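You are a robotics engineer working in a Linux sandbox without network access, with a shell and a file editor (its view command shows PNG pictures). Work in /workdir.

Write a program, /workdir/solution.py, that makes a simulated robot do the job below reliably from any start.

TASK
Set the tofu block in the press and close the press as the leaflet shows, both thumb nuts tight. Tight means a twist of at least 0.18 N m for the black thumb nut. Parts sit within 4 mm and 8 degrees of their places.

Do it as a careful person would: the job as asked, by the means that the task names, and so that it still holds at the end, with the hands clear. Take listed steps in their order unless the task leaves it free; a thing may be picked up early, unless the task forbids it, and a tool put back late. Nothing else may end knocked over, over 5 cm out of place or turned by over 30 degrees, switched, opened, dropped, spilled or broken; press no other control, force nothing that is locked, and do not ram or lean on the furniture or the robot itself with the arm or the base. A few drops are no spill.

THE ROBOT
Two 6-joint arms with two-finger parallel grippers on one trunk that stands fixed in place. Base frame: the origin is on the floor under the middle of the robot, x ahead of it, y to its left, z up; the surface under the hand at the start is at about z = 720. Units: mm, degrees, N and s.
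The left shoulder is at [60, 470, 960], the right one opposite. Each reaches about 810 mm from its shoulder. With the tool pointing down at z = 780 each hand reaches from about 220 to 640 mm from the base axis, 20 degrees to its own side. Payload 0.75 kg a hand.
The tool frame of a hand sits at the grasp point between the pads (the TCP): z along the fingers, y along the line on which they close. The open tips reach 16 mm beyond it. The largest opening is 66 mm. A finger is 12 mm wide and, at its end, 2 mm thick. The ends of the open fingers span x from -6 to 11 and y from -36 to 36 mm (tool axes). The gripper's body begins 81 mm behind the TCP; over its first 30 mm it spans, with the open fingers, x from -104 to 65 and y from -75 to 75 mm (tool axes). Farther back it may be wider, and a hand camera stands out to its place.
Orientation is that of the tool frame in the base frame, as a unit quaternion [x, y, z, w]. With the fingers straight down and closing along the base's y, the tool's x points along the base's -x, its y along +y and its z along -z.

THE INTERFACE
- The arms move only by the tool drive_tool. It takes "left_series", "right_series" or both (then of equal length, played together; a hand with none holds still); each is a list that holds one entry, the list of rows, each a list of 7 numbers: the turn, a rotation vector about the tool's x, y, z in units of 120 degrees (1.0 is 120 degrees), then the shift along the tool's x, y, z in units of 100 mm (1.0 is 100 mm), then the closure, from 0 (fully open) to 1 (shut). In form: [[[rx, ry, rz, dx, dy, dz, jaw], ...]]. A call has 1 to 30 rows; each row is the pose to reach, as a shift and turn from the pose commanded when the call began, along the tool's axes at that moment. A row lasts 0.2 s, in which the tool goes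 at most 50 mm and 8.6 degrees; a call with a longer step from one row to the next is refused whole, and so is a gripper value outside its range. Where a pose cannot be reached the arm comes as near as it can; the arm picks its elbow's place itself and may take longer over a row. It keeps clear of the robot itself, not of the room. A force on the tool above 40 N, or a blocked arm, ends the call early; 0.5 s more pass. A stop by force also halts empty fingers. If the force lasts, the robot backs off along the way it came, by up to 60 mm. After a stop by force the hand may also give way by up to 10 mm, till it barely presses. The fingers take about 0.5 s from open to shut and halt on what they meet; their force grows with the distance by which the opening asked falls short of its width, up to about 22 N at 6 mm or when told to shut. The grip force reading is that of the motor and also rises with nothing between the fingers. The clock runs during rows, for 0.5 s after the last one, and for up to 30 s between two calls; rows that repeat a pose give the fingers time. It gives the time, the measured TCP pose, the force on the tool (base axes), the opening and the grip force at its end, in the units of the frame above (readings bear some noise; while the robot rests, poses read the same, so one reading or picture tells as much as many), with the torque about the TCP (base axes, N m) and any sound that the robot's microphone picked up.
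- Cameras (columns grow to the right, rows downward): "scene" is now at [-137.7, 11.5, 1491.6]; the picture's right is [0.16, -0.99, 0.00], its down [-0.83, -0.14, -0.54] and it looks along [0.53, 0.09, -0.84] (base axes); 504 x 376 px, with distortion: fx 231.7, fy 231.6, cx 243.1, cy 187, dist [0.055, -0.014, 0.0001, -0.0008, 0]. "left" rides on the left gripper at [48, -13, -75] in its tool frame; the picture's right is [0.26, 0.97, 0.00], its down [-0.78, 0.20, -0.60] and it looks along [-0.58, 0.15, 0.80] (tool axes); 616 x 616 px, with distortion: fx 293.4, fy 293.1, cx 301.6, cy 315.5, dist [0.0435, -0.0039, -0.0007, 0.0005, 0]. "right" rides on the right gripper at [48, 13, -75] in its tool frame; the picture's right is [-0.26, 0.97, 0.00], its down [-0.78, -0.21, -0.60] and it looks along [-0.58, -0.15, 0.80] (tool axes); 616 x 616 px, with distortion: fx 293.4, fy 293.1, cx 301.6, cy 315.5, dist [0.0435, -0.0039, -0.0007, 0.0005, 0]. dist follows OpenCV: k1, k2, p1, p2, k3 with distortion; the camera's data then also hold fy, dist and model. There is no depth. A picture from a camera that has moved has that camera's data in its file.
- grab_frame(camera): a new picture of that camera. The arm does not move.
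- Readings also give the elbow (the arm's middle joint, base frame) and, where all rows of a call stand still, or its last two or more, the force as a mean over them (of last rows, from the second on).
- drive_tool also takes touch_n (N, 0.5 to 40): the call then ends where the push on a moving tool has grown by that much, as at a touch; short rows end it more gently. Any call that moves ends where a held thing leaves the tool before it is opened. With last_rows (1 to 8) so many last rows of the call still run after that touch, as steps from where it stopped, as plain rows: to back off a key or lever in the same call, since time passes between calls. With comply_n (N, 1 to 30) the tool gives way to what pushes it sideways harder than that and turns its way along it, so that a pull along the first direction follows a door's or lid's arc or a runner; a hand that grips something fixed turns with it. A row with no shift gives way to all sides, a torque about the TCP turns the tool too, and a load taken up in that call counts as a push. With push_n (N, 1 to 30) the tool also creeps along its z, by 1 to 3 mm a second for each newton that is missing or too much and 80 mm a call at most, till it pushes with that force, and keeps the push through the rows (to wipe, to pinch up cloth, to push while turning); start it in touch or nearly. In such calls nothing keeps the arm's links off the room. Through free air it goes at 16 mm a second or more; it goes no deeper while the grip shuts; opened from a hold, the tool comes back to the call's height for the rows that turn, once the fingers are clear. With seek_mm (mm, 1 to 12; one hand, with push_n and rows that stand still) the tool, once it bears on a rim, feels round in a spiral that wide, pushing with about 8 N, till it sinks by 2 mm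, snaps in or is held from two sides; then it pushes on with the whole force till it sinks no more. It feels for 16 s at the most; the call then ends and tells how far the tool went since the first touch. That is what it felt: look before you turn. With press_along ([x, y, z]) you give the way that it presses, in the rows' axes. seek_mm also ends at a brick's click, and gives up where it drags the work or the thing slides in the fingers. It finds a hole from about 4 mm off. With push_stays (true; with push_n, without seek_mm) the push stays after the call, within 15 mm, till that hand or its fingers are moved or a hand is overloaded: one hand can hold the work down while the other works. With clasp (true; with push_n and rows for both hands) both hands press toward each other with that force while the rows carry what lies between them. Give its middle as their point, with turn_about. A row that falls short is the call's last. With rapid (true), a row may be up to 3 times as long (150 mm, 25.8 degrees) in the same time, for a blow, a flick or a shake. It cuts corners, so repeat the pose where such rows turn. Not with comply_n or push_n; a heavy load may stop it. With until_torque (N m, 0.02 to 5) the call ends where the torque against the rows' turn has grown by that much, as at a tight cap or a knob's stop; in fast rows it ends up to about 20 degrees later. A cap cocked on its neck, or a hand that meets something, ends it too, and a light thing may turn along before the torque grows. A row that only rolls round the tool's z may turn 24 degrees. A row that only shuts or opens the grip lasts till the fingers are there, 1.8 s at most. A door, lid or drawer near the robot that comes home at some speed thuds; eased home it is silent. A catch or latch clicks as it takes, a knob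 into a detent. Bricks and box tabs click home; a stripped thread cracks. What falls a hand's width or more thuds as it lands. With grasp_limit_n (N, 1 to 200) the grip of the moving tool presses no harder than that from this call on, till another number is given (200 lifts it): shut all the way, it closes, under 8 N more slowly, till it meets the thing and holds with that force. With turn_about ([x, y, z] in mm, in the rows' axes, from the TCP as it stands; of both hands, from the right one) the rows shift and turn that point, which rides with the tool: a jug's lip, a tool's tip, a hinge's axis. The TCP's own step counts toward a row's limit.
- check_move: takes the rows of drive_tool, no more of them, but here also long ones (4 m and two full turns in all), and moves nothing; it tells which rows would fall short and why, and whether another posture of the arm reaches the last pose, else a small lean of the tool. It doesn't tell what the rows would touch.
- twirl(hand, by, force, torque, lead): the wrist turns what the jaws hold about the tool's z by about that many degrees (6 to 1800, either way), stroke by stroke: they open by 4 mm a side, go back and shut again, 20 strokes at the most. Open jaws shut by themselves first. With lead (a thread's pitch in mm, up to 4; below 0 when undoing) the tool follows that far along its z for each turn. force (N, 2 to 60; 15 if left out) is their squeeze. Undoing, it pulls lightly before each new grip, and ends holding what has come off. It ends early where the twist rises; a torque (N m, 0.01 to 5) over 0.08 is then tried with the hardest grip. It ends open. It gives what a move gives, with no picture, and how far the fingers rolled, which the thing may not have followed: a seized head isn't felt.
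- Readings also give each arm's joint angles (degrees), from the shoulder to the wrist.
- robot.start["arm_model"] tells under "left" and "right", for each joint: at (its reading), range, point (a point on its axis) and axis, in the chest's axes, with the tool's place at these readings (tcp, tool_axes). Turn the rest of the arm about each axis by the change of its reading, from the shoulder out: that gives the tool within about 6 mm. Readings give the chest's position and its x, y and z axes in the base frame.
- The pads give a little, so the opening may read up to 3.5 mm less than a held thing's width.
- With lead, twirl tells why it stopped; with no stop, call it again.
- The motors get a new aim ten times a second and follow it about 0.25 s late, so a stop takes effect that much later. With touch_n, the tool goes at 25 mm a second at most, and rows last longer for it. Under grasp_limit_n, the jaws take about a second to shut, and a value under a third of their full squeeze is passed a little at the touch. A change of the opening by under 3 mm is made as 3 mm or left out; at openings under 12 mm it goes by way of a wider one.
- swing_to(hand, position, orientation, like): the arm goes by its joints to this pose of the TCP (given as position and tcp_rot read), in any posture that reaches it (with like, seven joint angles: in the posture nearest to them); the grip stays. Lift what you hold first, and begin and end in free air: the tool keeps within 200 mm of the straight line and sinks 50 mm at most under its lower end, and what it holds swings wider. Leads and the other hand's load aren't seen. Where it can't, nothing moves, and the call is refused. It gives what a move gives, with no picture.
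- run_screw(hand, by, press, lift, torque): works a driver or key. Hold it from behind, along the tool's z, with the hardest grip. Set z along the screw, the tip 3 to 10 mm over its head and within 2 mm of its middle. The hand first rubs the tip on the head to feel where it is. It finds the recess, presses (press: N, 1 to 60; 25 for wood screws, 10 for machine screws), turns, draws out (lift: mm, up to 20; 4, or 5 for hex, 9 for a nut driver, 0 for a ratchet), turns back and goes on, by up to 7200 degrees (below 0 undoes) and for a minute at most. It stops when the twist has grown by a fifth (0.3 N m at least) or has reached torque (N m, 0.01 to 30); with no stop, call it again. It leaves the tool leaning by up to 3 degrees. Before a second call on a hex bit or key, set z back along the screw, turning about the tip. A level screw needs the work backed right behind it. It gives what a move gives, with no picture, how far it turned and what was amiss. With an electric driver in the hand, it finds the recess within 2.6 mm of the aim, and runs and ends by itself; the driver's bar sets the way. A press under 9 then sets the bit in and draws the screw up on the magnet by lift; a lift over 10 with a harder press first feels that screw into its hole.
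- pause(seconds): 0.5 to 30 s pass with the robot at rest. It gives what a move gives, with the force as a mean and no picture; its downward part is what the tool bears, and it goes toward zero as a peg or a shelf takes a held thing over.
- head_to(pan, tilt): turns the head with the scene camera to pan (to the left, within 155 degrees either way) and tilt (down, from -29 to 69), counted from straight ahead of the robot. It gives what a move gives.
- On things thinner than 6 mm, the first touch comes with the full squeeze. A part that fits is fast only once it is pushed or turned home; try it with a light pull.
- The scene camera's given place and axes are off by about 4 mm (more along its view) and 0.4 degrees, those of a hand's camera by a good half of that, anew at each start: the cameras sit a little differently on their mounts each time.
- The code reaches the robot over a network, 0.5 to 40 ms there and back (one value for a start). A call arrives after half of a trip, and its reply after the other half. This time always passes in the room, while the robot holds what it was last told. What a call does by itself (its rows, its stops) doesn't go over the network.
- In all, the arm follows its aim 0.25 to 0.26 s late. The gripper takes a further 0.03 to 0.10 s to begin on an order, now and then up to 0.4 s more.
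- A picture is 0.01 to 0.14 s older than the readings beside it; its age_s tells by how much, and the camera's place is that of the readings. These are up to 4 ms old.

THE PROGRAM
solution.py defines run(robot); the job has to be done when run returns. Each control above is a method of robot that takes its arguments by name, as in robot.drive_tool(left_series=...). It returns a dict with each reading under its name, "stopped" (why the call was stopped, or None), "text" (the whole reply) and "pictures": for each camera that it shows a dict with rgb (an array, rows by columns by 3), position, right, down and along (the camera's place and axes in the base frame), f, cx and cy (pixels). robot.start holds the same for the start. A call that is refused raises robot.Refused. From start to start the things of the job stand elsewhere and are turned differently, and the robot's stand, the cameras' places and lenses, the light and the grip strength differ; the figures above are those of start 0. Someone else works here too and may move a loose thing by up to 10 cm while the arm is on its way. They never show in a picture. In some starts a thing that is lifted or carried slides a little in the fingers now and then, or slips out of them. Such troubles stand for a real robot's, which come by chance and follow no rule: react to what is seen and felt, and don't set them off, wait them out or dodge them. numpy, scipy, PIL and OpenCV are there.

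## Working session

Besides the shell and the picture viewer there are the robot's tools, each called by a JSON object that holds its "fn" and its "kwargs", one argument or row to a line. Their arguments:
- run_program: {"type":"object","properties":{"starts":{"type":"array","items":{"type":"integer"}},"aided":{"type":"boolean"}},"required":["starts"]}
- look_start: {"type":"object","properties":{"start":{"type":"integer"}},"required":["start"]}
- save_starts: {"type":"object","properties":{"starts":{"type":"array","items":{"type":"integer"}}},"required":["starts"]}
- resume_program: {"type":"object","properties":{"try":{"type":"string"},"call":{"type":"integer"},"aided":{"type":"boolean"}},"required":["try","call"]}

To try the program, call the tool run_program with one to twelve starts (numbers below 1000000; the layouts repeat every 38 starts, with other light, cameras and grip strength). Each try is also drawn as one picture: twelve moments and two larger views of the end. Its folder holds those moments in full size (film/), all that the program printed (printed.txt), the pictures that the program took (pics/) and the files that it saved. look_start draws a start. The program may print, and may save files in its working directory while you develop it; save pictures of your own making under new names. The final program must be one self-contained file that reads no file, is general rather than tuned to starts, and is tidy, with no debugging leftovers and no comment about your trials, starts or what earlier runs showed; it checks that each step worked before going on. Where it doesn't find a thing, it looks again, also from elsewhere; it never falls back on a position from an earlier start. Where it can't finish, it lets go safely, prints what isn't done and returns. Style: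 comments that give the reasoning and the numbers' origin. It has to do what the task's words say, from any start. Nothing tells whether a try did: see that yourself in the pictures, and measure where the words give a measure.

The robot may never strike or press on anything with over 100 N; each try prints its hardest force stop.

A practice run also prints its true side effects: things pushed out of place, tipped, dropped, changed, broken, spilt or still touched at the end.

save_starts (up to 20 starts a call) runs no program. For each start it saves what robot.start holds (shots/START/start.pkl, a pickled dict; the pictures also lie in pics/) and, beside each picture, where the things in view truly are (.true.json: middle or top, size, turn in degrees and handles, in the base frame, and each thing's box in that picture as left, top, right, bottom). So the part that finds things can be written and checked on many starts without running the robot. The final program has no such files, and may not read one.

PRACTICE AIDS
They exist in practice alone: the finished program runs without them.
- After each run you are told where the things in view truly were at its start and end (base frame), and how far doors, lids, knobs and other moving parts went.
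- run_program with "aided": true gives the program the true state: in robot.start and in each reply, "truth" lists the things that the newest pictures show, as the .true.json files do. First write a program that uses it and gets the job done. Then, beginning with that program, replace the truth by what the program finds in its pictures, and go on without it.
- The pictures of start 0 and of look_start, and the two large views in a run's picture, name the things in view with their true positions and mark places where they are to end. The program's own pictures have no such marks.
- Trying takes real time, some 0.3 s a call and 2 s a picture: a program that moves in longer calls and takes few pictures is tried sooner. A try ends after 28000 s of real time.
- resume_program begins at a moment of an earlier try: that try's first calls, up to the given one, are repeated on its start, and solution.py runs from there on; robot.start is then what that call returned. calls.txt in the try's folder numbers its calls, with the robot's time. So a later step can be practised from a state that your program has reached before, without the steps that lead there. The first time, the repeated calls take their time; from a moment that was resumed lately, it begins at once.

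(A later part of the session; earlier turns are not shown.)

```bash
cd /workdir; ls; wc -l src/*.py; cat mk.sh sm.sh; cat devlog.py
```

```text
ba.py
ba006.pkl
cams006.pkl
ck.py
dev.py
devlog.py
ed.py
exp1.py
exp10.py
exp11.py
exp2.py
exp3.py
exp4.py
exp5.py
exp6.py
exp7.py
exp8.py
exp9.py
fcal.py
fing.pkl
ftri.py
fz.py
geo.pkl
geo.py
lay.py
lib0.py
mk.sh
ml.py
mont.py
pics
plot.py
replay.py
runs
sc.py
shots
show.py
sm.sh
solution.py
src
src_bak1
src_bak2
start0
t1.py
t10.py
t11.py
t12.py
t13.py
t14.py
t15.py
t16.py
t17.py
t18.py
t19.py
t2.py
t20.py
t21.py
t22.py
t3.py
t4.py
t5.py
t6.py
t7.py
t8.py
t9.py
v
vis0.py
zoom.py
   82 src/a_geo.py
  173 src/b_arm.py
  248 src/c_shapes.py
  169 src/d_see.py
  328 src/e_world.py
  183 src/f_plan.py
  220 src/g_move.py
  272 src/h_job.py
 1675 total
#!/bin/bash
# mk.sh [extra files]: build solution.py
cat src/*.py "$@" > solution.py && python3 -c "compile(open('solution.py').read(),'s','exec')"
#!/bin/bash
# sm.sh RUN : step summary
for f in runs/$1*/out.txt; do echo "#### $f"; awk '/^-- call/{c=$3;t=$5;next} /^==|STOPPED|sound/{printf "%s@%s ",c,t; print} !/^ |^==|^--/{print}' $f | sed 's/  */ /g; s/the commanded pose is now the measured one//' | cut -c1-150 | awk '{k=$0; sub(/^[0-9]*@[0-9.]* /,"",k); if(k==p){n++}else{if(n)print "   (x" n " more)"; n=0; print}; p=k}' ; done

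# ---- dev logging
import pickle, time, os
np.set_printoptions(precision=2, suppress=True, linewidth=200)
NAMES = {'tofu press base': 'base', 'press basket': 'basket', 'tofu block': 'tofu', 'pressing plate': 'plate', 'cross bar': 'bar', 'white collar': 'collar', 'black thumb nut': 'nut','grey prep board':'board'}
class Spy:
    def __init__(s, robot):
        s.r=robot; s.start=robot.start; s.Refused=robot.Refused; s.n=0; s.last=None; s.t=0; s.real={}; s.trace=open('trace.txt','w')
    def __getattr__(s,name):
        f=getattr(s.r,name)
        def call(**kw):
            s.n+=1; t0=time.time(); rep=f(**kw); s.last=rep; s.t=rep.get('time_s',s.t); s.real[name]=s.real.get(name,0)+time.time()-t0
            side='left' if 'left_series' in kw or kw.get('hand')=='left' else 'right'
            if name=='drive_tool': s.trace.write('%d %.1f real %.1f %s rows %d %s F %s M %s open %s grip %s pics %d\n'%(s.n,s.t,time.time()-t0,side,len(kw[side+'_series'][0]),rep[side+'_position'],rep[side+'_force'],rep[side+'_moment'],rep[side+'_opening'],rep[side+'_grip_force'],len(rep.get('pictures') or {}))); s.trace.flush()
            if 'measured one' in rep['text'] and not rep.get('stopped'): print('   [%d] RESET'%s.n,rep['text'][:300])
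            if rep.get('stopped'): print('   [%d] %s STOPPED: %s'%(s.n,name,rep['stopped']))
            if 'sound' in rep['text'].lower() or 'hear' in rep['text'].lower(): print('   [%d] sound'%s.n,[l for l in rep['text'].split('\n') if 'sound' in l.lower() or 'hear' in l.lower()])
            return rep
        return call
LOG=[]; CK={}
_observe=World.observe
def observe(self,arm,data):
    state=dict(x=self.x.copy(),P=self.P.copy(),looked=[a.looked_from for a in self.arms],things=[(t.T,None if t.parent is None else t.parent.side if isinstance(t.parent,Arm) else self.things.index(t.parent),t.sure) for t in self.things],q=[a.q for a in self.arms],seat=[a.seat for a in self.arms])
    pic=_observe(self,arm,data)
    truth=self.robot.last.get('truth')
    C=inv(self.camera(arm))
    LOG.append(dict(side=arm.side,pic=data,truth=truth,q=arm.q.copy(),opening=arm.opening,state=state,call=self.robot.n,
        poses=[(t.kind,C@self.where(t)) for t in self.known()],tool=C@self.tool(arm)))
    s='  pic%d [%d] %s z%.0f '%(len(LOG)-1,self.robot.n,arm.side[0],self.tool(arm)[2,3])+' '.join('%s%.2f%s'%(t.kind[:4],t.last[0],'' if t.seen else '!') for t in self.known() if getattr(t,'last',None))
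    held=[t for t in self.known() if t.parent is arm]
    if held:
        t=held[0]; E=inv(self.where(self.base))@self.where(t); s+=' | held %s rel %s'%(to_six(inv(getattr(self,'G',np.eye(4))@np.eye(4))@inv(t.T)).round(1),np.r_[E[:3,3],wrap(yaw_of(E),180),tilt_of(E)].round(1))
        if truth:
            tp=[(NAMES[u['name']],flat(*u['centre'][:2],u['foot_top_z'][0],u['yaw'])) for u in truth if u['name'] in NAMES]
            B=[P for k,P in tp if k=='base']; H=[P for k,P in tp if k==t.kind]
            if B: self.trueB=B[0]
            if H and hasattr(self,'trueB'):
                B=self.trueB
                if abs(wrap(yaw_of(B)-yaw_of(self.where(self.base))))>90: B=B@flat(0,0,0,180)
                F=min((inv(B)@P for P in H),key=lambda F:np.linalg.norm(F[:3,3]-E[:3,3])); s+=' true %s'%np.r_[F[:3,3],wrap(yaw_of(F),180)].round(1)
    print(s)
    return pic
World.observe=observe
TR=[]
_follow=Arm.follow
def follow(self,path):
    q0=self.q.copy(); _follow(self,path)
    TR.append(dict(n=self.robot.n,side=self.side,q0=q0,path=np.array(path),q=self.q.copy(),aim=self.aim.copy(),F=self.robot.last[self.side+'_force'],opening=self.opening,grip=self.squeeze))
Arm.follow=follow
import builtins
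OUT=open('out.txt','w')
def print(*a): builtins.print(*a,file=OUT,flush=True)
_run=run
def run(robot):
    t0=time.time(); spy=Spy(robot)
    try: _run(spy)
    finally:
        for l in LOG: l['pic']=dict(l['pic'],rgb=cv2.imencode('.png',l['pic']['rgb'])[1])
        pickle.dump(LOG,open('log.pkl','wb')); pickle.dump(TR,open('tr.pkl','wb')); builtins.print('calls',spy.n,'pics',len(LOG),'sim %.0f real %.0f cpu %.0f'%(spy.t,time.time()-t0,time.process_time()),{k:round(v) for k,v in spy.real.items()})

def checkpoint(w,name,quiet=False):
    st=dict(x=w.x,P=w.P,n=w.robot.n,arms=[{k:v for k,v in a.__dict__.items() if k not in('robot','reply')} for a in w.arms],
        things=[({k:v for k,v in t.__dict__.items() if k not in('shape','parent')},None if t.parent is None else (w.arms+w.things).index(t.parent)) for t in w.things],
        extra={k:v for k,v in w.__dict__.items() if k not in('x','P','robot','arms','things','left','right','base','board','bar','plate','tofu','basket','nuts','collars') and isinstance(v,(int,float,np.ndarray,str,tuple))})
    CK[w.robot.n]=pickle.dumps(st); pickle.dump(CK,open('ck.pkl','wb')); print('-- call',w.robot.n,'t',w.robot.t)
def restore(cls,robot,path,n=None):
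    class F: start=pickle.load(open('/workdir/shots/0/start.pkl','rb'))
    w=cls(F); st=pickle.load(open(path,'rb')); st=pickle.loads(st[n]) if n is not None else st; w.robot=robot; robot.n=st['n']; w.x,w.P=st['x'],st['P']; w.__dict__.update(st['extra'])
    for a,d in zip(w.arms,st['arms']): a.__dict__.update(d); a.robot=robot
    for t,(d,p) in zip(w.things,st['things']): t.__dict__.update(d); t.parent=None if p is None else (w.arms+w.things)[p]
    return w

_step=Job.step
def step(self):
    checkpoint(self,str(self.robot.n),quiet=True); return _step(self)
Job.step=step
```

```bash
cd /workdir; cat src/a_geo.py src/b_arm.py
```

```text
from collections import Counter, namedtuple
from contextlib import suppress
from functools import cache, cached_property, partial

import cv2
import numpy as np
from scipy.spatial import ConvexHull
from scipy.spatial.transform import Rotation


# ---------------------------------------------------------------- rigid poses (4 x 4, mm)

def turn(axis, degrees):
    """Rotation matrix about 'x', 'y' or 'z'."""
    c, s = np.cos(np.radians(degrees)), np.sin(np.radians(degrees))
    return np.array({'x': ((1, 0, 0), (0, c, -s), (0, s, c)), 'y': ((c, 0, s), (0, 1, 0), (-s, 0, c)),
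                     'z': ((c, -s, 0), (s, c, 0), (0, 0, 1))}[axis])


def unit(v):
    v = np.asarray(v, float)
    return v / np.maximum(np.linalg.norm(v, axis=-1, keepdims=True), 1e-12)


def pose(p=(0, 0, 0), R=None):
    T = np.eye(4)
    T[:3, 3] = p
    if R is not None:
        T[:3, :3] = R
    return T


def flat(x, y, z, yaw):
    """Pose of a thing that stands level."""
    return pose((x, y, z), turn('z', yaw))


def inv(T):
    return pose(-T[:3, :3].T @ T[:3, 3], T[:3, :3].T)


def apply(T, points):
    return np.asarray(points, float) @ T[:3, :3].T + T[:3, 3]


def rotvec(R):
    return Rotation.from_matrix(R[:3, :3]).as_rotvec(degrees=True)


def from_six(v):
    """Pose from a shift (mm) and a rotation vector (degrees)."""
    return pose(v[:3], cv2.Rodrigues(np.radians(v[3:]))[0])


def to_six(T):
    return np.r_[T[:3, 3], rotvec(T)]


def yaw_of(T):
    return np.degrees(np.arctan2(T[1, 0], T[0, 0]))


def tilt_of(T):
    return np.degrees(np.arccos(np.clip(T[2, 2], -1, 1)))


def wrap(degrees, period=360.0):
    return (degrees + period / 2) % period - period / 2


def slopes(f, x, h=0.01):
    """Jacobian of f at x."""
    y = f(x)
    return np.array([f(x + h * e) - y for e in np.eye(len(x))]).T / h


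def grid(*axes):
    return np.stack(np.meshgrid(*axes, indexing='ij'), -1).reshape(-1, len(axes))


def span(half, step):
    return np.arange(-int(half / step), int(half / step) + 1) * float(step)


# ---------------------------------------------------------------- the arms

# Link lengths as robot.start["arm_model"] gives them.
SHOULDER = {'left': np.array([60.0, 470, 960]), 'right': np.array([60.0, -470, 960])}
UPPER_ARM, FOREARM, HAND = np.array([59.55, 0, 300]), 300.0, 199.8
DOWN = np.diag([-1.0, 1, -1])


def forward(side, q):
    """Tool pose for the joints waist, shoulder, elbow, forearm roll, wrist pitch, wrist roll."""
    upper = turn('z', q[0]) @ turn('y', q[1])
    fore = upper @ turn('y', q[2])
    R = fore @ turn('z', q[3]) @ turn('y', q[4]) @ turn('z', q[5])
    return pose(SHOULDER[side] + upper @ UPPER_ARM + fore[:, 2] * FOREARM + R[:, 2] * HAND, R)


def stretch(side, T):
    """Distance from the shoulder to the wrist; the straight arm has 605.8."""
    return np.linalg.norm(T[:3, 3] - T[:3, 2] * HAND - SHOULDER[side])


def backward(side, T, roll=0.0):
    """Joints for a tool pose, elbow up, with the wrist roll nearest to the given one."""
    w = T[:3, 3] - T[:3, 2] * HAND - SHOULDER[side]
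    a, b = np.linalg.norm(UPPER_ARM), FOREARM
    crook = np.degrees(np.arctan2(UPPER_ARM[0], UPPER_ARM[2]))
    bend = np.arccos(np.clip((w @ w - a * a - b * b) / (2 * a * b), -1, 0.995))
    waist = np.degrees(np.arctan2(w[1], w[0]))
    shoulder = np.degrees(np.arctan2(np.hypot(w[0], w[1]), w[2])
                          - np.arctan2(b * np.sin(bend), a + b * np.cos(bend))) - crook
    elbow = np.degrees(bend) + crook
    M = (turn('z', waist) @ turn('y', shoulder + elbow)).T @ T[:3, :3]
    return np.array([waist, shoulder, elbow, np.degrees(np.arctan2(M[1, 2], M[0, 2])), tilt_of(M),
                     roll + wrap(np.degrees(np.arctan2(M[2, 1], -M[2, 0])) - roll)])


def within_reach(side, T, reach):
    """The pose, leaning outward about the TCP as far as it must to keep the wrist that near."""
    for _ in range(60):
        if stretch(side, T) <= reach:
            break
        axis = unit(np.cross(T[:3, 2], T[:3, 3] - SHOULDER[side]))
        T = pose(T[:3, 3], from_six(np.r_[0, 0, 0, axis * (0.1 + (stretch(side, T) - reach) / 4)])[:3, :3] @ T[:3, :3])
    return T


def downward(p, yaw, lean=(0, 0)):
    """Tool pose with the fingers down. At yaw 0 they close along y and the camera looks along x;
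    lean is the way (x, y, in degrees) in which the fingers then tip."""
    return pose(p, from_six([0, 0, 0, lean[1], -lean[0], 0])[:3, :3] @ turn('z', yaw) @ DOWN)


def gravity(q):
    """Torque of the arm's weight on each joint, as a share of its greatest."""
    fore = turn('y', q[1] + q[2])
    hand = fore @ turn('z', q[3]) @ turn('y', q[4])
    wrist = np.cross(hand[:, 2], [0, 0, -1])
    elbow = 0.83 * fore[0, 2] + 0.17 * wrist[1]
    return np.array([0, 0.6 * np.sin(np.radians(q[1] + 11)) + 0.4 * elbow, elbow, wrist @ fore[:, 2], wrist @ hand[:, 1], 0])


def trail(q, way):
    """Reading minus command of each joint while it rises (way 1) or falls (-1); at 0, the middle of
    the band in which friction holds it. Fitted to the joint readings of slow moves in free air."""
    load = gravity(q)[1]
    sag = np.array([0, 0.14 + 1.84 * load, 0.41, 0, 0, 0])
    friction = np.array([0.14, 0.46 + 0.96 * load, 0.44, 0.14, 0.26, 0.22])
    return sag - way * friction


class Setback(Exception):
    """A step has gone wrong in a way that another try may mend."""


class Arm:
    """One arm, as its motors know it.

    Each joint is a soft spring with dry friction. The commands lead by what it trails, joint by
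    joint, so that the tool goes straight also where joints reverse. A joint that is to stay is
    commanded to the middle of its band; at the band's edge it would creep on with every call.
    """

    def __init__(self, robot, side):
        self.robot, self.side, self.mirror = robot, side, -1 if side == 'left' else 1
        self.take(robot.start)
        self.aim, self.jaw = self.q.copy(), 0.0
        self.held = np.zeros(6, bool)                       # the joints that are commanded to the middle of their bands
        self.lost = False                                   # a load has left the fingers

    def take(self, reply):
        """Keep a reply. Joint angles and pose are both rounded, so the two are merged."""
        T = pose(reply[self.side + '_position'], Rotation.from_quat(reply[self.side + '_tcp_rot']).as_matrix())
        read = np.array(reply[self.side + '_joint angles'])[[0, 1, 3, 4, 5, 6]] * [self.mirror, 1, 1, self.mirror, 1, self.mirror]

        def misfit(q):
            return np.r_[to_six(inv(T) @ forward(self.side, q)) / ([0.1] * 3 + [0.06] * 3), (q - read) / 0.05]

        self.q = read - np.linalg.lstsq(slopes(misfit, read), misfit(read), rcond=None)[0]
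        self.opening, self.squeeze = reply[self.side + '_opening'], reply[self.side + '_grip_force']
        self.push = reply[self.side + '_force'][2]
        self.twist = -T[:3, 2] @ reply[self.side + '_moment']       # against a clockwise roll

    def swing(self, q):
        """Go there by the joints. Unlike rows, this names the command itself, which is then known."""
        aim = q - trail(q, 0)
        T = forward(self.side, aim)
        like = np.insert(aim * [self.mirror, 1, 1, self.mirror, 1, self.mirror], 2, 0)
        self.take(self.robot.swing_to(hand=self.side, position=T[:3, 3].tolist(), like=like.tolist(),
                                      orientation=Rotation.from_matrix(T[:3, :3]).as_quat().tolist()))
        self.aim, self.held = aim, np.ones(6, bool)

    def drive(self, rows, **options):
        """Play rows. Returns why they were stopped, or None."""
        reply = self.robot.drive_tool(**{self.side + '_series': [rows]}, **options)
        self.take(reply)
        if reply['stopped']:                                # the robot has dropped the command that it had
            self.swing(self.q)
        return reply['stopped']

    def send(self, aims, **options):
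        """Play joint commands as rows, with further rows between those that lie too far apart."""
        path, last = [], self.aim
        for q in aims:
            step = to_six(inv(forward(self.side, last)) @ forward(self.side, q))
            n = int(max(np.linalg.norm(step[:3]) / 46, np.linalg.norm(step[3:]) / (8 if np.any((q - last)[:5]) else 23))) + 1
            path += [last + (q - last) * (k + 1) / n for k in range(n)]
            last = q
        for first in range(0, len(path), 20):
            part, origin = path[first:first + 20], inv(forward(self.side, self.aim))
            steps = [to_six(origin @ forward(self.side, q)) for q in part]
            stop = self.drive([[*(s[3:] / 120).tolist(), *(s[:3] / 100).tolist(), self.jaw] for s in steps], **options)
            if stop:
                self.lost |= 'left the tool' in stop
                raise Setback('the %s arm was %s' % (self.side, stop))
            self.aim = part[-1].copy()

    def follow(self, path):
        """Bring the joint readings along a path."""
        at, way, aims = self.q, np.zeros(6), []
        for q in path:
            moves = np.abs(q - at) > [0.04, 0.04, 0.12, 0.03, 0.03, 0.03]
            at, way = np.where(moves, q, at), np.where(moves, np.sign(q - at), way)
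            aims.append(np.where(self.held & (way == 0), self.aim, at - trail(at, way)))
        self.held = way == 0
        self.send(aims + aims[-1:])

    def line(self, start, q, step):
        """Path between two sets of joints on which the TCP goes straight."""
        a, b = forward(self.side, start), forward(self.side, q)
        n = int(max(np.linalg.norm(b[:3, 3] - a[:3, 3]) / step, np.abs(q - start).max() / 7)) + 1
        path = []
        for f in np.arange(1, n) / n:
            between = start + f * (q - start)
            T = pose(a[:3, 3] + f * (b[:3, 3] - a[:3, 3]), forward(self.side, between)[:3, :3])
            path.append(backward(self.side, within_reach(self.side, T, 602), between[5]))
        return path + [q]

    def roll(self, degrees, step=22.0, rest=0, **options):
        """Turn the last joint alone, and rest for some rows. Above 0 is clockwise from behind the hand."""
        turns = np.r_[np.linspace(0, degrees, 2 + int(abs(degrees) / step))[1:], [degrees] * rest]
        self.send([self.aim + [0, 0, 0, 0, 0, a] for a in turns], **options)

    def grip(self, opening, force=200, slowly=False):
        """Bring the fingers to that opening (mm), pressing with at most that force."""
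        for _ in range(3):                                  # a thing that shifts between closing pads stops the call
            ramp = np.linspace(self.opening, opening, 2 + slowly * int(abs(self.opening - opening) / 3.5))[1:]
            rows = [[0] * 6 + [float(np.clip(1 - width / 66, 0, 1))] for width in [*ramp, opening]]
            self.jaw = rows[-1][-1]
            if not self.drive(rows, grasp_limit_n=force):
                return
        raise Setback('the %s fingers do not get to their opening' % self.side)
```

{"fn": "run_program", "kwargs": {
  "starts": [0,3,11,13,15,26,5,7],
  "aided": true
}}

```text
start 0: the program ran to its end; ended at 793 s after 546 calls; force stops 0; side effects: none; picture: runs/028_start0/film.png
truly, at the start (base frame, mm): press basket middle [526.0, 248.0, 752.0], turned 97.0 degrees; tofu block middle [319.0, 313.0, 747.0], turned 51.0 degrees; pressing plate middle [298.0, 106.0, 743.0], turned -117.0 degrees; cross bar middle [437.0, -205.0, 745.0], turned -90.0 degrees; white collar middle [387.0, -370.0, 725.0], turned -101.0 degrees; white collar middle [361.0, -273.0, 734.0], turned 171.0 degrees; black thumb nut middle [309.0, -34.0, 740.0], turned -139.0 degrees; black thumb nut middle [294.0, -255.0, 740.0], turned -162.0 degrees; grey prep board middle [407.0, 20.0, 729.0], turned -90.0 degrees; tofu press base middle [487.0, 20.0, 782.0], turned -90.0 degrees
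truly, at the end (base frame, mm): press basket middle [450.0, 34.0, 760.0], turned 83.0 degrees; tofu block middle [449.0, 36.0, 759.0], turned -97.0 degrees; pressing plate middle [451.0, 34.0, 791.0], turned -97.0 degrees; cross bar middle [450.0, 33.0, 811.0], turned 83.0 degrees; white collar middle [441.0, -43.0, 821.0], turned -133.0 degrees; white collar middle [460.0, 108.0, 824.0], turned 146.0 degrees; black thumb nut middle [460.0, 108.0, 840.0], turned 76.0 degrees; black thumb nut middle [440.0, -43.0, 837.0], turned -123.0 degrees; black sign middle [268.0, -565.0, 762.0], turned -90.0 degrees; red pusher middle [342.0, 590.0, 763.0], turned -90.0 degrees; sign foot middle [267.0, -565.0, 731.0], turned -90.0 degrees; toothpick cup middle [267.0, -670.0, 755.0], turned 90.0 degrees; green napkin middle [471.0, -605.0, 738.0], its own corners [[543.0, -727.0, 721.0], [516.0, -637.0, 721.0], [410.0, -557.0, 722.0], [541.0, -621.0, 721.0]], 21% lying open; black wiper cage middle [362.0, 700.0, 750.0], turned -90.0 degrees; cone strainer middle [497.0, 690.0, 756.0], turned -90.0 degrees
calls 546 pics 124 sim 793 real 1574 cpu 79 {'swing_to': 8, 'head_to': 1, 'grab_frame': 219, 'drive_tool': 1262}

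start 3: the program ran to its end; ended at 743 s after 493 calls; force stops 0; side effects: none; picture: runs/028_start3/film.png
truly, at the start (base frame, mm): press basket middle [602.0, 281.0, 752.0], turned -18.0 degrees; tofu block middle [440.0, 300.0, 747.0], turned 81.0 degrees; pressing plate middle [451.0, 8.0, 743.0], turned -159.0 degrees; cross bar middle [537.0, -205.0, 745.0], turned -90.0 degrees; white collar middle [358.0, 44.0, 734.0], turned 98.0 degrees; white collar middle [575.0, -385.0, 725.0], turned 38.0 degrees; black thumb nut middle [448.0, -146.0, 740.0], turned 29.0 degrees; black thumb nut middle [372.0, -266.0, 740.0], turned 5.0 degrees; toothpick cup middle [367.0, -670.0, 755.0], turned 90.0 degrees; black sign middle [368.0, -565.0, 762.0], turned -90.0 degrees; sign foot middle [367.0, -565.0, 731.0], turned -90.0 degrees; green napkin middle [571.0, -605.0, 738.0], its own corners [[643.0, -727.0, 721.0], [616.0, -637.0, 721.0], [510.0, -557.0, 722.0], [641.0, -621.0, 721.0]], 21% lying open; grey prep board middle [507.0, 20.0, 729.0], turned -90.0 degrees; tofu press base middle [587.0, 20.0, 782.0], turned -90.0 degrees
truly, at the end (base frame, mm): press basket middle [430.0, 22.0, 760.0], turned -100.0 degrees; tofu block middle [430.0, 23.0, 759.0], turned 80.0 degrees; pressing plate middle [430.0, 23.0, 791.0], turned -100.0 degrees; cross bar middle [430.0, 22.0, 811.0], turned -100.0 degrees; white collar middle [443.0, 96.0, 821.0], turned -68.0 degrees; black thumb nut middle [444.0, 96.0, 837.0], turned 94.0 degrees; black thumb nut middle [416.0, -53.0, 840.0], turned -178.0 degrees; black sign middle [368.0, -565.0, 762.0], turned -90.0 degrees; sign foot middle [367.0, -565.0, 731.0], turned -90.0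 degrees; red pusher middle [442.0, 590.0, 763.0], turned -90.0 degrees; toothpick cup middle [367.0, -670.0, 755.0], turned 90.0 degrees; black wiper cage middle [462.0, 700.0, 750.0], turned -90.0 degrees; green napkin middle [571.0, -605.0, 738.0], its own corners [[643.0, -727.0, 721.0], [616.0, -637.0, 721.0], [510.0, -557.0, 722.0], [641.0, -621.0, 721.0]], 21% lying open
calls 493 pics 119 sim 743 real 1442 cpu 75 {'swing_to': 5, 'head_to': 1, 'grab_frame': 207, 'drive_tool': 1148}

start 11: the program ran to its end; ended at 554 s after 352 calls; force stops 0; side effects: none; picture: runs/028_start11/film.png
truly, at the start (base frame, mm): press basket middle [487.0, 230.0, 752.0], turned -90.0 degrees; tofu block middle [576.0, 238.0, 747.0], turned -101.0 degrees; pressing plate middle [364.0, 194.0, 743.0], turned 108.0 degrees; cross bar middle [487.0, -205.0, 745.0], turned -90.0 degrees; white collar middle [287.0, -105.0, 731.0], turned -74.0 degrees; white collar middle [406.0, -195.0, 734.0], turned 57.0 degrees; black thumb nut middle [437.0, -27.0, 740.0], turned 71.0 degrees; black thumb nut middle [390.0, 43.0, 740.0], turned 103.0 degrees; grey prep board middle [457.0, 20.0, 729.0], turned -90.0 degrees; tofu press base middle [537.0, 20.0, 782.0], turned -90.0 degrees; red pusher middle [392.0, 590.0, 763.0], turned -90.0 degrees
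truly, at the end (base frame, mm): press basket middle [448.0, 30.0, 760.0], turned -90.0 degrees; pressing plate middle [447.0, 31.0, 791.0], turned 90.0 degrees; cross bar middle [447.0, 30.0, 811.0], turned 90.0 degrees; white collar middle [287.0, -105.0, 731.0], turned -74.0 degrees; white collar middle [447.0, -45.0, 822.0], turned 45.0 degrees; black thumb nut middle [338.0, -171.0, 740.0], turned -78.0 degrees; black sign middle [318.0, -565.0, 762.0], turned -90.0 degrees; sign foot middle [317.0, -565.0, 731.0], turned -90.0 degrees; toothpick cup middle [317.0, -670.0, 755.0], turned 90.0 degrees; green napkin middle [521.0, -605.0, 738.0], its own corners [[593.0, -727.0, 721.0], [566.0, -637.0, 721.0], [460.0, -557.0, 722.0], [591.0, -621.0, 721.0]], 21% lying open; tofu press base middle [447.0, 30.0, 782.0], turned -90.0 degrees; grey prep board middle [457.0, 20.0, 729.0], turned -90.0 degrees
calls 352 pics 96 sim 554 real 994 cpu 68 {'swing_to': 5, 'head_to': 2, 'grab_frame': 180, 'drive_tool': 734}

start 13: the program ran to its end; ended at 715 s after 483 calls; force stops 0; side effects: none; picture: runs/028_start13/film.png
truly, at the start (base frame, mm): press basket middle [476.0, 349.0, 752.0], turned -61.0 degrees; tofu block middle [300.0, 356.0, 747.0], turned -132.0 degrees; pressing plate middle [279.0, 170.0, 743.0], turned 81.0 degrees; cross bar middle [387.0, -105.0, 745.0], turned -90.0 degrees; white collar middle [335.0, -120.0, 734.0], turned 60.0 degrees; white collar middle [273.0, -180.0, 734.0], turned 148.0 degrees; black thumb nut middle [335.0, -59.0, 740.0], turned 128.0 degrees; black thumb nut middle [474.0, -96.0, 740.0], turned 26.0 degrees; tofu press base middle [437.0, 120.0, 782.0], turned -90.0 degrees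; grey prep board middle [357.0, 120.0, 729.0], turned -90.0 degrees; tofu press leaflet middle [693.0, 127.0, 853.0], turned -83.0 degrees; red pusher middle [292.0, 690.0, 763.0], turned -90.0 degrees
truly, at the end (base frame, mm): press basket middle [439.0, 119.0, 760.0], turned -90.0 degrees; tofu block middle [440.0, 119.0, 759.0], turned 90.0 degrees; pressing plate middle [440.0, 118.0, 791.0], turned 90.0 degrees; cross bar middle [438.0, 120.0, 811.0], turned -91.0 degrees; white collar middle [437.0, 44.0, 823.0], turned 55.0 degrees; black thumb nut middle [439.0, 195.0, 837.0], turned -177.0 degrees; black thumb nut middle [438.0, 43.0, 840.0], turned 30.0 degrees; black sign middle [218.0, -465.0, 762.0], turned -90.0 degrees; sign foot middle [217.0, -465.0, 731.0], turned -90.0 degrees; green napkin middle [421.0, -505.0, 738.0], its own corners [[493.0, -627.0, 721.0], [466.0, -537.0, 721.0], [360.0, -457.0, 722.0], [491.0, -521.0, 721.0]], 21% lying open; toothpick cup middle [217.0, -570.0, 755.0], turned 90.0 degrees; red pusher middle [292.0, 690.0, 763.0], turned -90.0 degrees; grey prep board middle [358.0, 120.0, 729.0], turned -90.0 degrees; tofu press base middle [438.0, 119.0, 782.0], turned -90.0 degrees; black wiper cage middle [312.0, 800.0, 750.0], turned -90.0 degrees
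calls 483 pics 116 sim 714 real 1529 cpu 71 {'swing_to': 5, 'head_to': 2, 'grab_frame': 212, 'drive_tool': 1235}

start 15: the program ran to its end; ended at 654 s after 454 calls; force stops 0; side effects: none; picture: runs/028_start15/film.png
truly, at the start (base frame, mm): press basket middle [387.0, 330.0, 752.0], turned -90.0 degrees; tofu block middle [281.0, 257.0, 747.0], turned -178.0 degrees; pressing plate middle [485.0, 320.0, 743.0], turned 61.0 degrees; cross bar middle [387.0, -105.0, 745.0], turned -90.0 degrees; white collar middle [279.0, -225.0, 731.0], turned 22.0 degrees; white collar middle [265.0, 176.0, 734.0], turned -55.0 degrees; black thumb nut middle [281.0, 53.0, 740.0], turned -70.0 degrees; black thumb nut middle [301.0, -7.0, 740.0], turned 121.0 degrees; grey prep board middle [357.0, 120.0, 729.0], turned -90.0 degrees; tofu press base middle [437.0, 120.0, 782.0], turned -90.0 degrees
truly, at the end (base frame, mm): press basket middle [443.0, 117.0, 760.0], turned -92.0 degrees; tofu block middle [443.0, 118.0, 759.0], turned 88.0 degrees; pressing plate middle [444.0, 117.0, 791.0], turned 87.0 degrees; cross bar middle [444.0, 116.0, 811.0], turned -92.0 degrees; white collar middle [441.0, 41.0, 821.0], turned -160.0 degrees; black thumb nut middle [446.0, 192.0, 839.0], turned -126.0 degrees; black thumb nut middle [440.0, 40.0, 838.0], turned 43.0 degrees; black sign middle [218.0, -465.0, 762.0], turned -90.0 degrees; sign foot middle [217.0, -465.0, 731.0], turned -90.0 degrees; toothpick cup middle [217.0, -570.0, 755.0], turned 90.0 degrees; green napkin middle [421.0, -505.0, 738.0], its own corners [[493.0, -627.0, 721.0], [466.0, -537.0, 721.0], [360.0, -457.0, 722.0], [491.0, -521.0, 721.0]], 21% lying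 open; red pusher middle [292.0, 690.0, 763.0], turned -90.0 degrees; grey prep board middle [358.0, 119.0, 729.0], turned -90.0 degrees; tofu press base middle [443.0, 116.0, 782.0], turned -92.0 degrees; black wiper cage middle [312.0, 800.0, 750.0], turned -90.0 degrees
calls 454 pics 107 sim 654 real 1402 cpu 64 {'swing_to': 6, 'head_to': 1, 'grab_frame': 198, 'drive_tool': 1129}

start 26: the program ran to its end; ended at 759 s after 525 calls; force stops 0; side effects: none; picture: runs/028_start26/film.png
truly, at the start (base frame, mm): press basket middle [561.0, 310.0, 752.0], turned -83.0 degrees; tofu block middle [386.0, 302.0, 747.0], turned 14.0 degrees; pressing plate middle [384.0, 98.0, 743.0], turned -55.0 degrees; cross bar middle [537.0, -205.0, 745.0], turned -90.0 degrees; white collar middle [484.0, 113.0, 734.0], turned -64.0 degrees; white collar middle [362.0, -122.0, 734.0], turned 98.0 degrees; black thumb nut middle [382.0, -40.0, 740.0], turned 115.0 degrees; black thumb nut middle [481.0, -200.0, 740.0], turned 79.0 degrees; grey prep board middle [507.0, 20.0, 729.0], turned -90.0 degrees; tofu press base middle [587.0, 20.0, 782.0], turned -90.0 degrees; red pusher middle [442.0, 590.0, 763.0], turned -90.0 degrees
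truly, at the end (base frame, mm): press basket middle [413.0, 98.0, 760.0], turned -92.0 degrees; tofu block middle [412.0, 99.0, 759.0], turned -91.0 degrees; pressing plate middle [414.0, 99.0, 791.0], turned 89.0 degrees; cross bar middle [414.0, 99.0, 811.0], turned -91.0 degrees; white collar middle [415.0, 173.0, 823.0], turned -11.0 degrees; black thumb nut middle [414.0, 174.0, 840.0], turned 123.0 degrees; black thumb nut middle [411.0, 22.0, 838.0], turned -76.0 degrees; black sign middle [368.0, -565.0, 762.0], turned -90.0 degrees; sign foot middle [367.0, -565.0, 731.0], turned -90.0 degrees; red pusher middle [442.0, 590.0, 763.0], turned -90.0 degrees; toothpick cup middle [367.0, -670.0, 755.0], turned 90.0 degrees; black wiper cage middle [462.0, 700.0, 750.0], turned -90.0 degrees; green napkin middle [571.0, -605.0, 738.0], its own corners [[644.0, -727.0, 721.0], [616.0, -637.0, 721.0], [510.0, -557.0, 722.0], [641.0, -621.0, 721.0]], 21% lying open; tofu press base middle [412.0, 98.0, 782.0], turned -91.0 degrees
calls 525 pics 132 sim 759 real 1587 cpu 83 {'swing_to': 8, 'head_to': 1, 'grab_frame': 240, 'drive_tool': 1253}

start 5: the program ran to its end; ended at 389 s after 260 calls; force stops 0; side effects: none; picture: runs/028_start5/film.png
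truly, at the start (base frame, mm): press basket middle [512.0, 295.0, 752.0], turned -89.0 degrees; tofu block middle [405.0, 289.0, 747.0], turned 87.0 degrees; pressing plate middle [621.0, 198.0, 743.0], turned -68.0 degrees; cross bar middle [537.0, -205.0, 745.0], turned -90.0 degrees; white collar middle [356.0, -197.0, 734.0], turned -151.0 degrees; white collar middle [389.0, 43.0, 734.0], turned 86.0 degrees; black thumb nut middle [353.0, -317.0, 740.0], turned 12.0 degrees; black thumb nut middle [488.0, -123.0, 740.0], turned -100.0 degrees; grey prep board middle [507.0, 20.0, 729.0], turned -90.0 degrees; tofu press base middle [587.0, 20.0, 782.0], turned -90.0 degrees
truly, at the end (base frame, mm): press basket middle [456.0, 36.0, 760.0], turned 90.0 degrees; tofu block middle [456.0, 36.0, 759.0], turned 90.0 degrees; pressing plate middle [605.0, 177.0, 743.0], turned -71.0 degrees; cross bar middle [537.0, -205.0, 745.0], turned -90.0 degrees; white collar middle [356.0, -197.0, 734.0], turned -152.0 degrees; white collar middle [364.0, 175.0, 734.0], turned 40.0 degrees; black thumb nut middle [353.0, -317.0, 740.0], turned 12.0 degrees; black thumb nut middle [488.0, -123.0, 740.0], turned -100.0 degrees; black sign middle [368.0, -565.0, 762.0], turned -90.0 degrees; sign foot middle [367.0, -565.0, 731.0], turned -90.0 degrees; red pusher middle [442.0, 590.0, 763.0], turned -90.0 degrees; toothpick cup middle [367.0, -670.0, 755.0], turned 90.0 degrees; black wiper cage middle [462.0, 700.0, 750.0], turned -90.0 degrees; green napkin middle [571.0, -605.0, 738.0], its own corners [[643.0, -727.0, 721.0], [616.0, -637.0, 721.0], [510.0, -557.0, 722.0], [641.0, -621.0, 721.0]], 21% lying open
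calls 260 pics 74 sim 389 real 681 cpu 50 {'swing_to': 7, 'head_to': 1, 'grab_frame': 136, 'drive_tool': 483}

start 7: the program ran to its end; ended at 741 s after 483 calls; force stops 0; side effects: none; picture: runs/028_start7/film.png
truly, at the start (base frame, mm): press basket middle [505.0, 188.0, 752.0], turned -175.0 degrees; tofu block middle [281.0, 240.0, 747.0], turned 58.0 degrees; pressing plate middle [419.0, 324.0, 743.0], turned 72.0 degrees; cross bar middle [437.0, -205.0, 745.0], turned -90.0 degrees; white collar middle [379.0, -53.0, 734.0], turned 65.0 degrees; white collar middle [485.0, -163.0, 734.0], turned -22.0 degrees; black thumb nut middle [268.0, -193.0, 740.0], turned 162.0 degrees; black thumb nut middle [367.0, -358.0, 731.0], turned 88.0 degrees; grey prep board middle [407.0, 20.0, 729.0], turned -90.0 degrees; tofu press base middle [487.0, 20.0, 782.0], turned -90.0 degrees; red pusher middle [342.0, 590.0, 763.0], turned -90.0 degrees; tofu press leaflet middle [706.0, 34.0, 853.0], turned -86.0 degrees
truly, at the end (base frame, mm): press basket middle [449.0, 34.0, 760.0], turned -92.0 degrees; tofu block middle [449.0, 35.0, 759.0], turned 88.0 degrees; pressing plate middle [449.0, 34.0, 791.0], turned -92.0 degrees; cross bar middle [448.0, 34.0, 811.0], turned 88.0 degrees; white collar middle [450.0, 111.0, 821.0], turned 17.0 degrees; white collar middle [445.0, -40.0, 824.0], turned -40.0 degrees; black thumb nut middle [451.0, 111.0, 837.0], turned -66.0 degrees; black thumb nut middle [445.0, -41.0, 841.0], turned 22.0 degrees; black sign middle [268.0, -565.0, 762.0], turned -90.0 degrees; red pusher middle [342.0, 590.0, 763.0], turned -90.0 degrees; sign foot middle [267.0, -565.0, 731.0], turned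 -90.0 degrees; toothpick cup middle [267.0, -670.0, 755.0], turned 90.0 degrees; green napkin middle [471.0, -605.0, 738.0], its own corners [[543.0, -727.0, 721.0], [516.0, -637.0, 721.0], [410.0, -557.0, 722.0], [541.0, -621.0, 721.0]], 21% lying open; black wiper cage middle [362.0, 700.0, 750.0], turned -90.0 degrees; cone strainer middle [497.0, 690.0, 756.0], turned -90.0 degrees
calls 483 pics 109 sim 741 real 1418 cpu 80 {'swing_to': 8, 'head_to': 2, 'grab_frame': 196, 'drive_tool': 1131}
```

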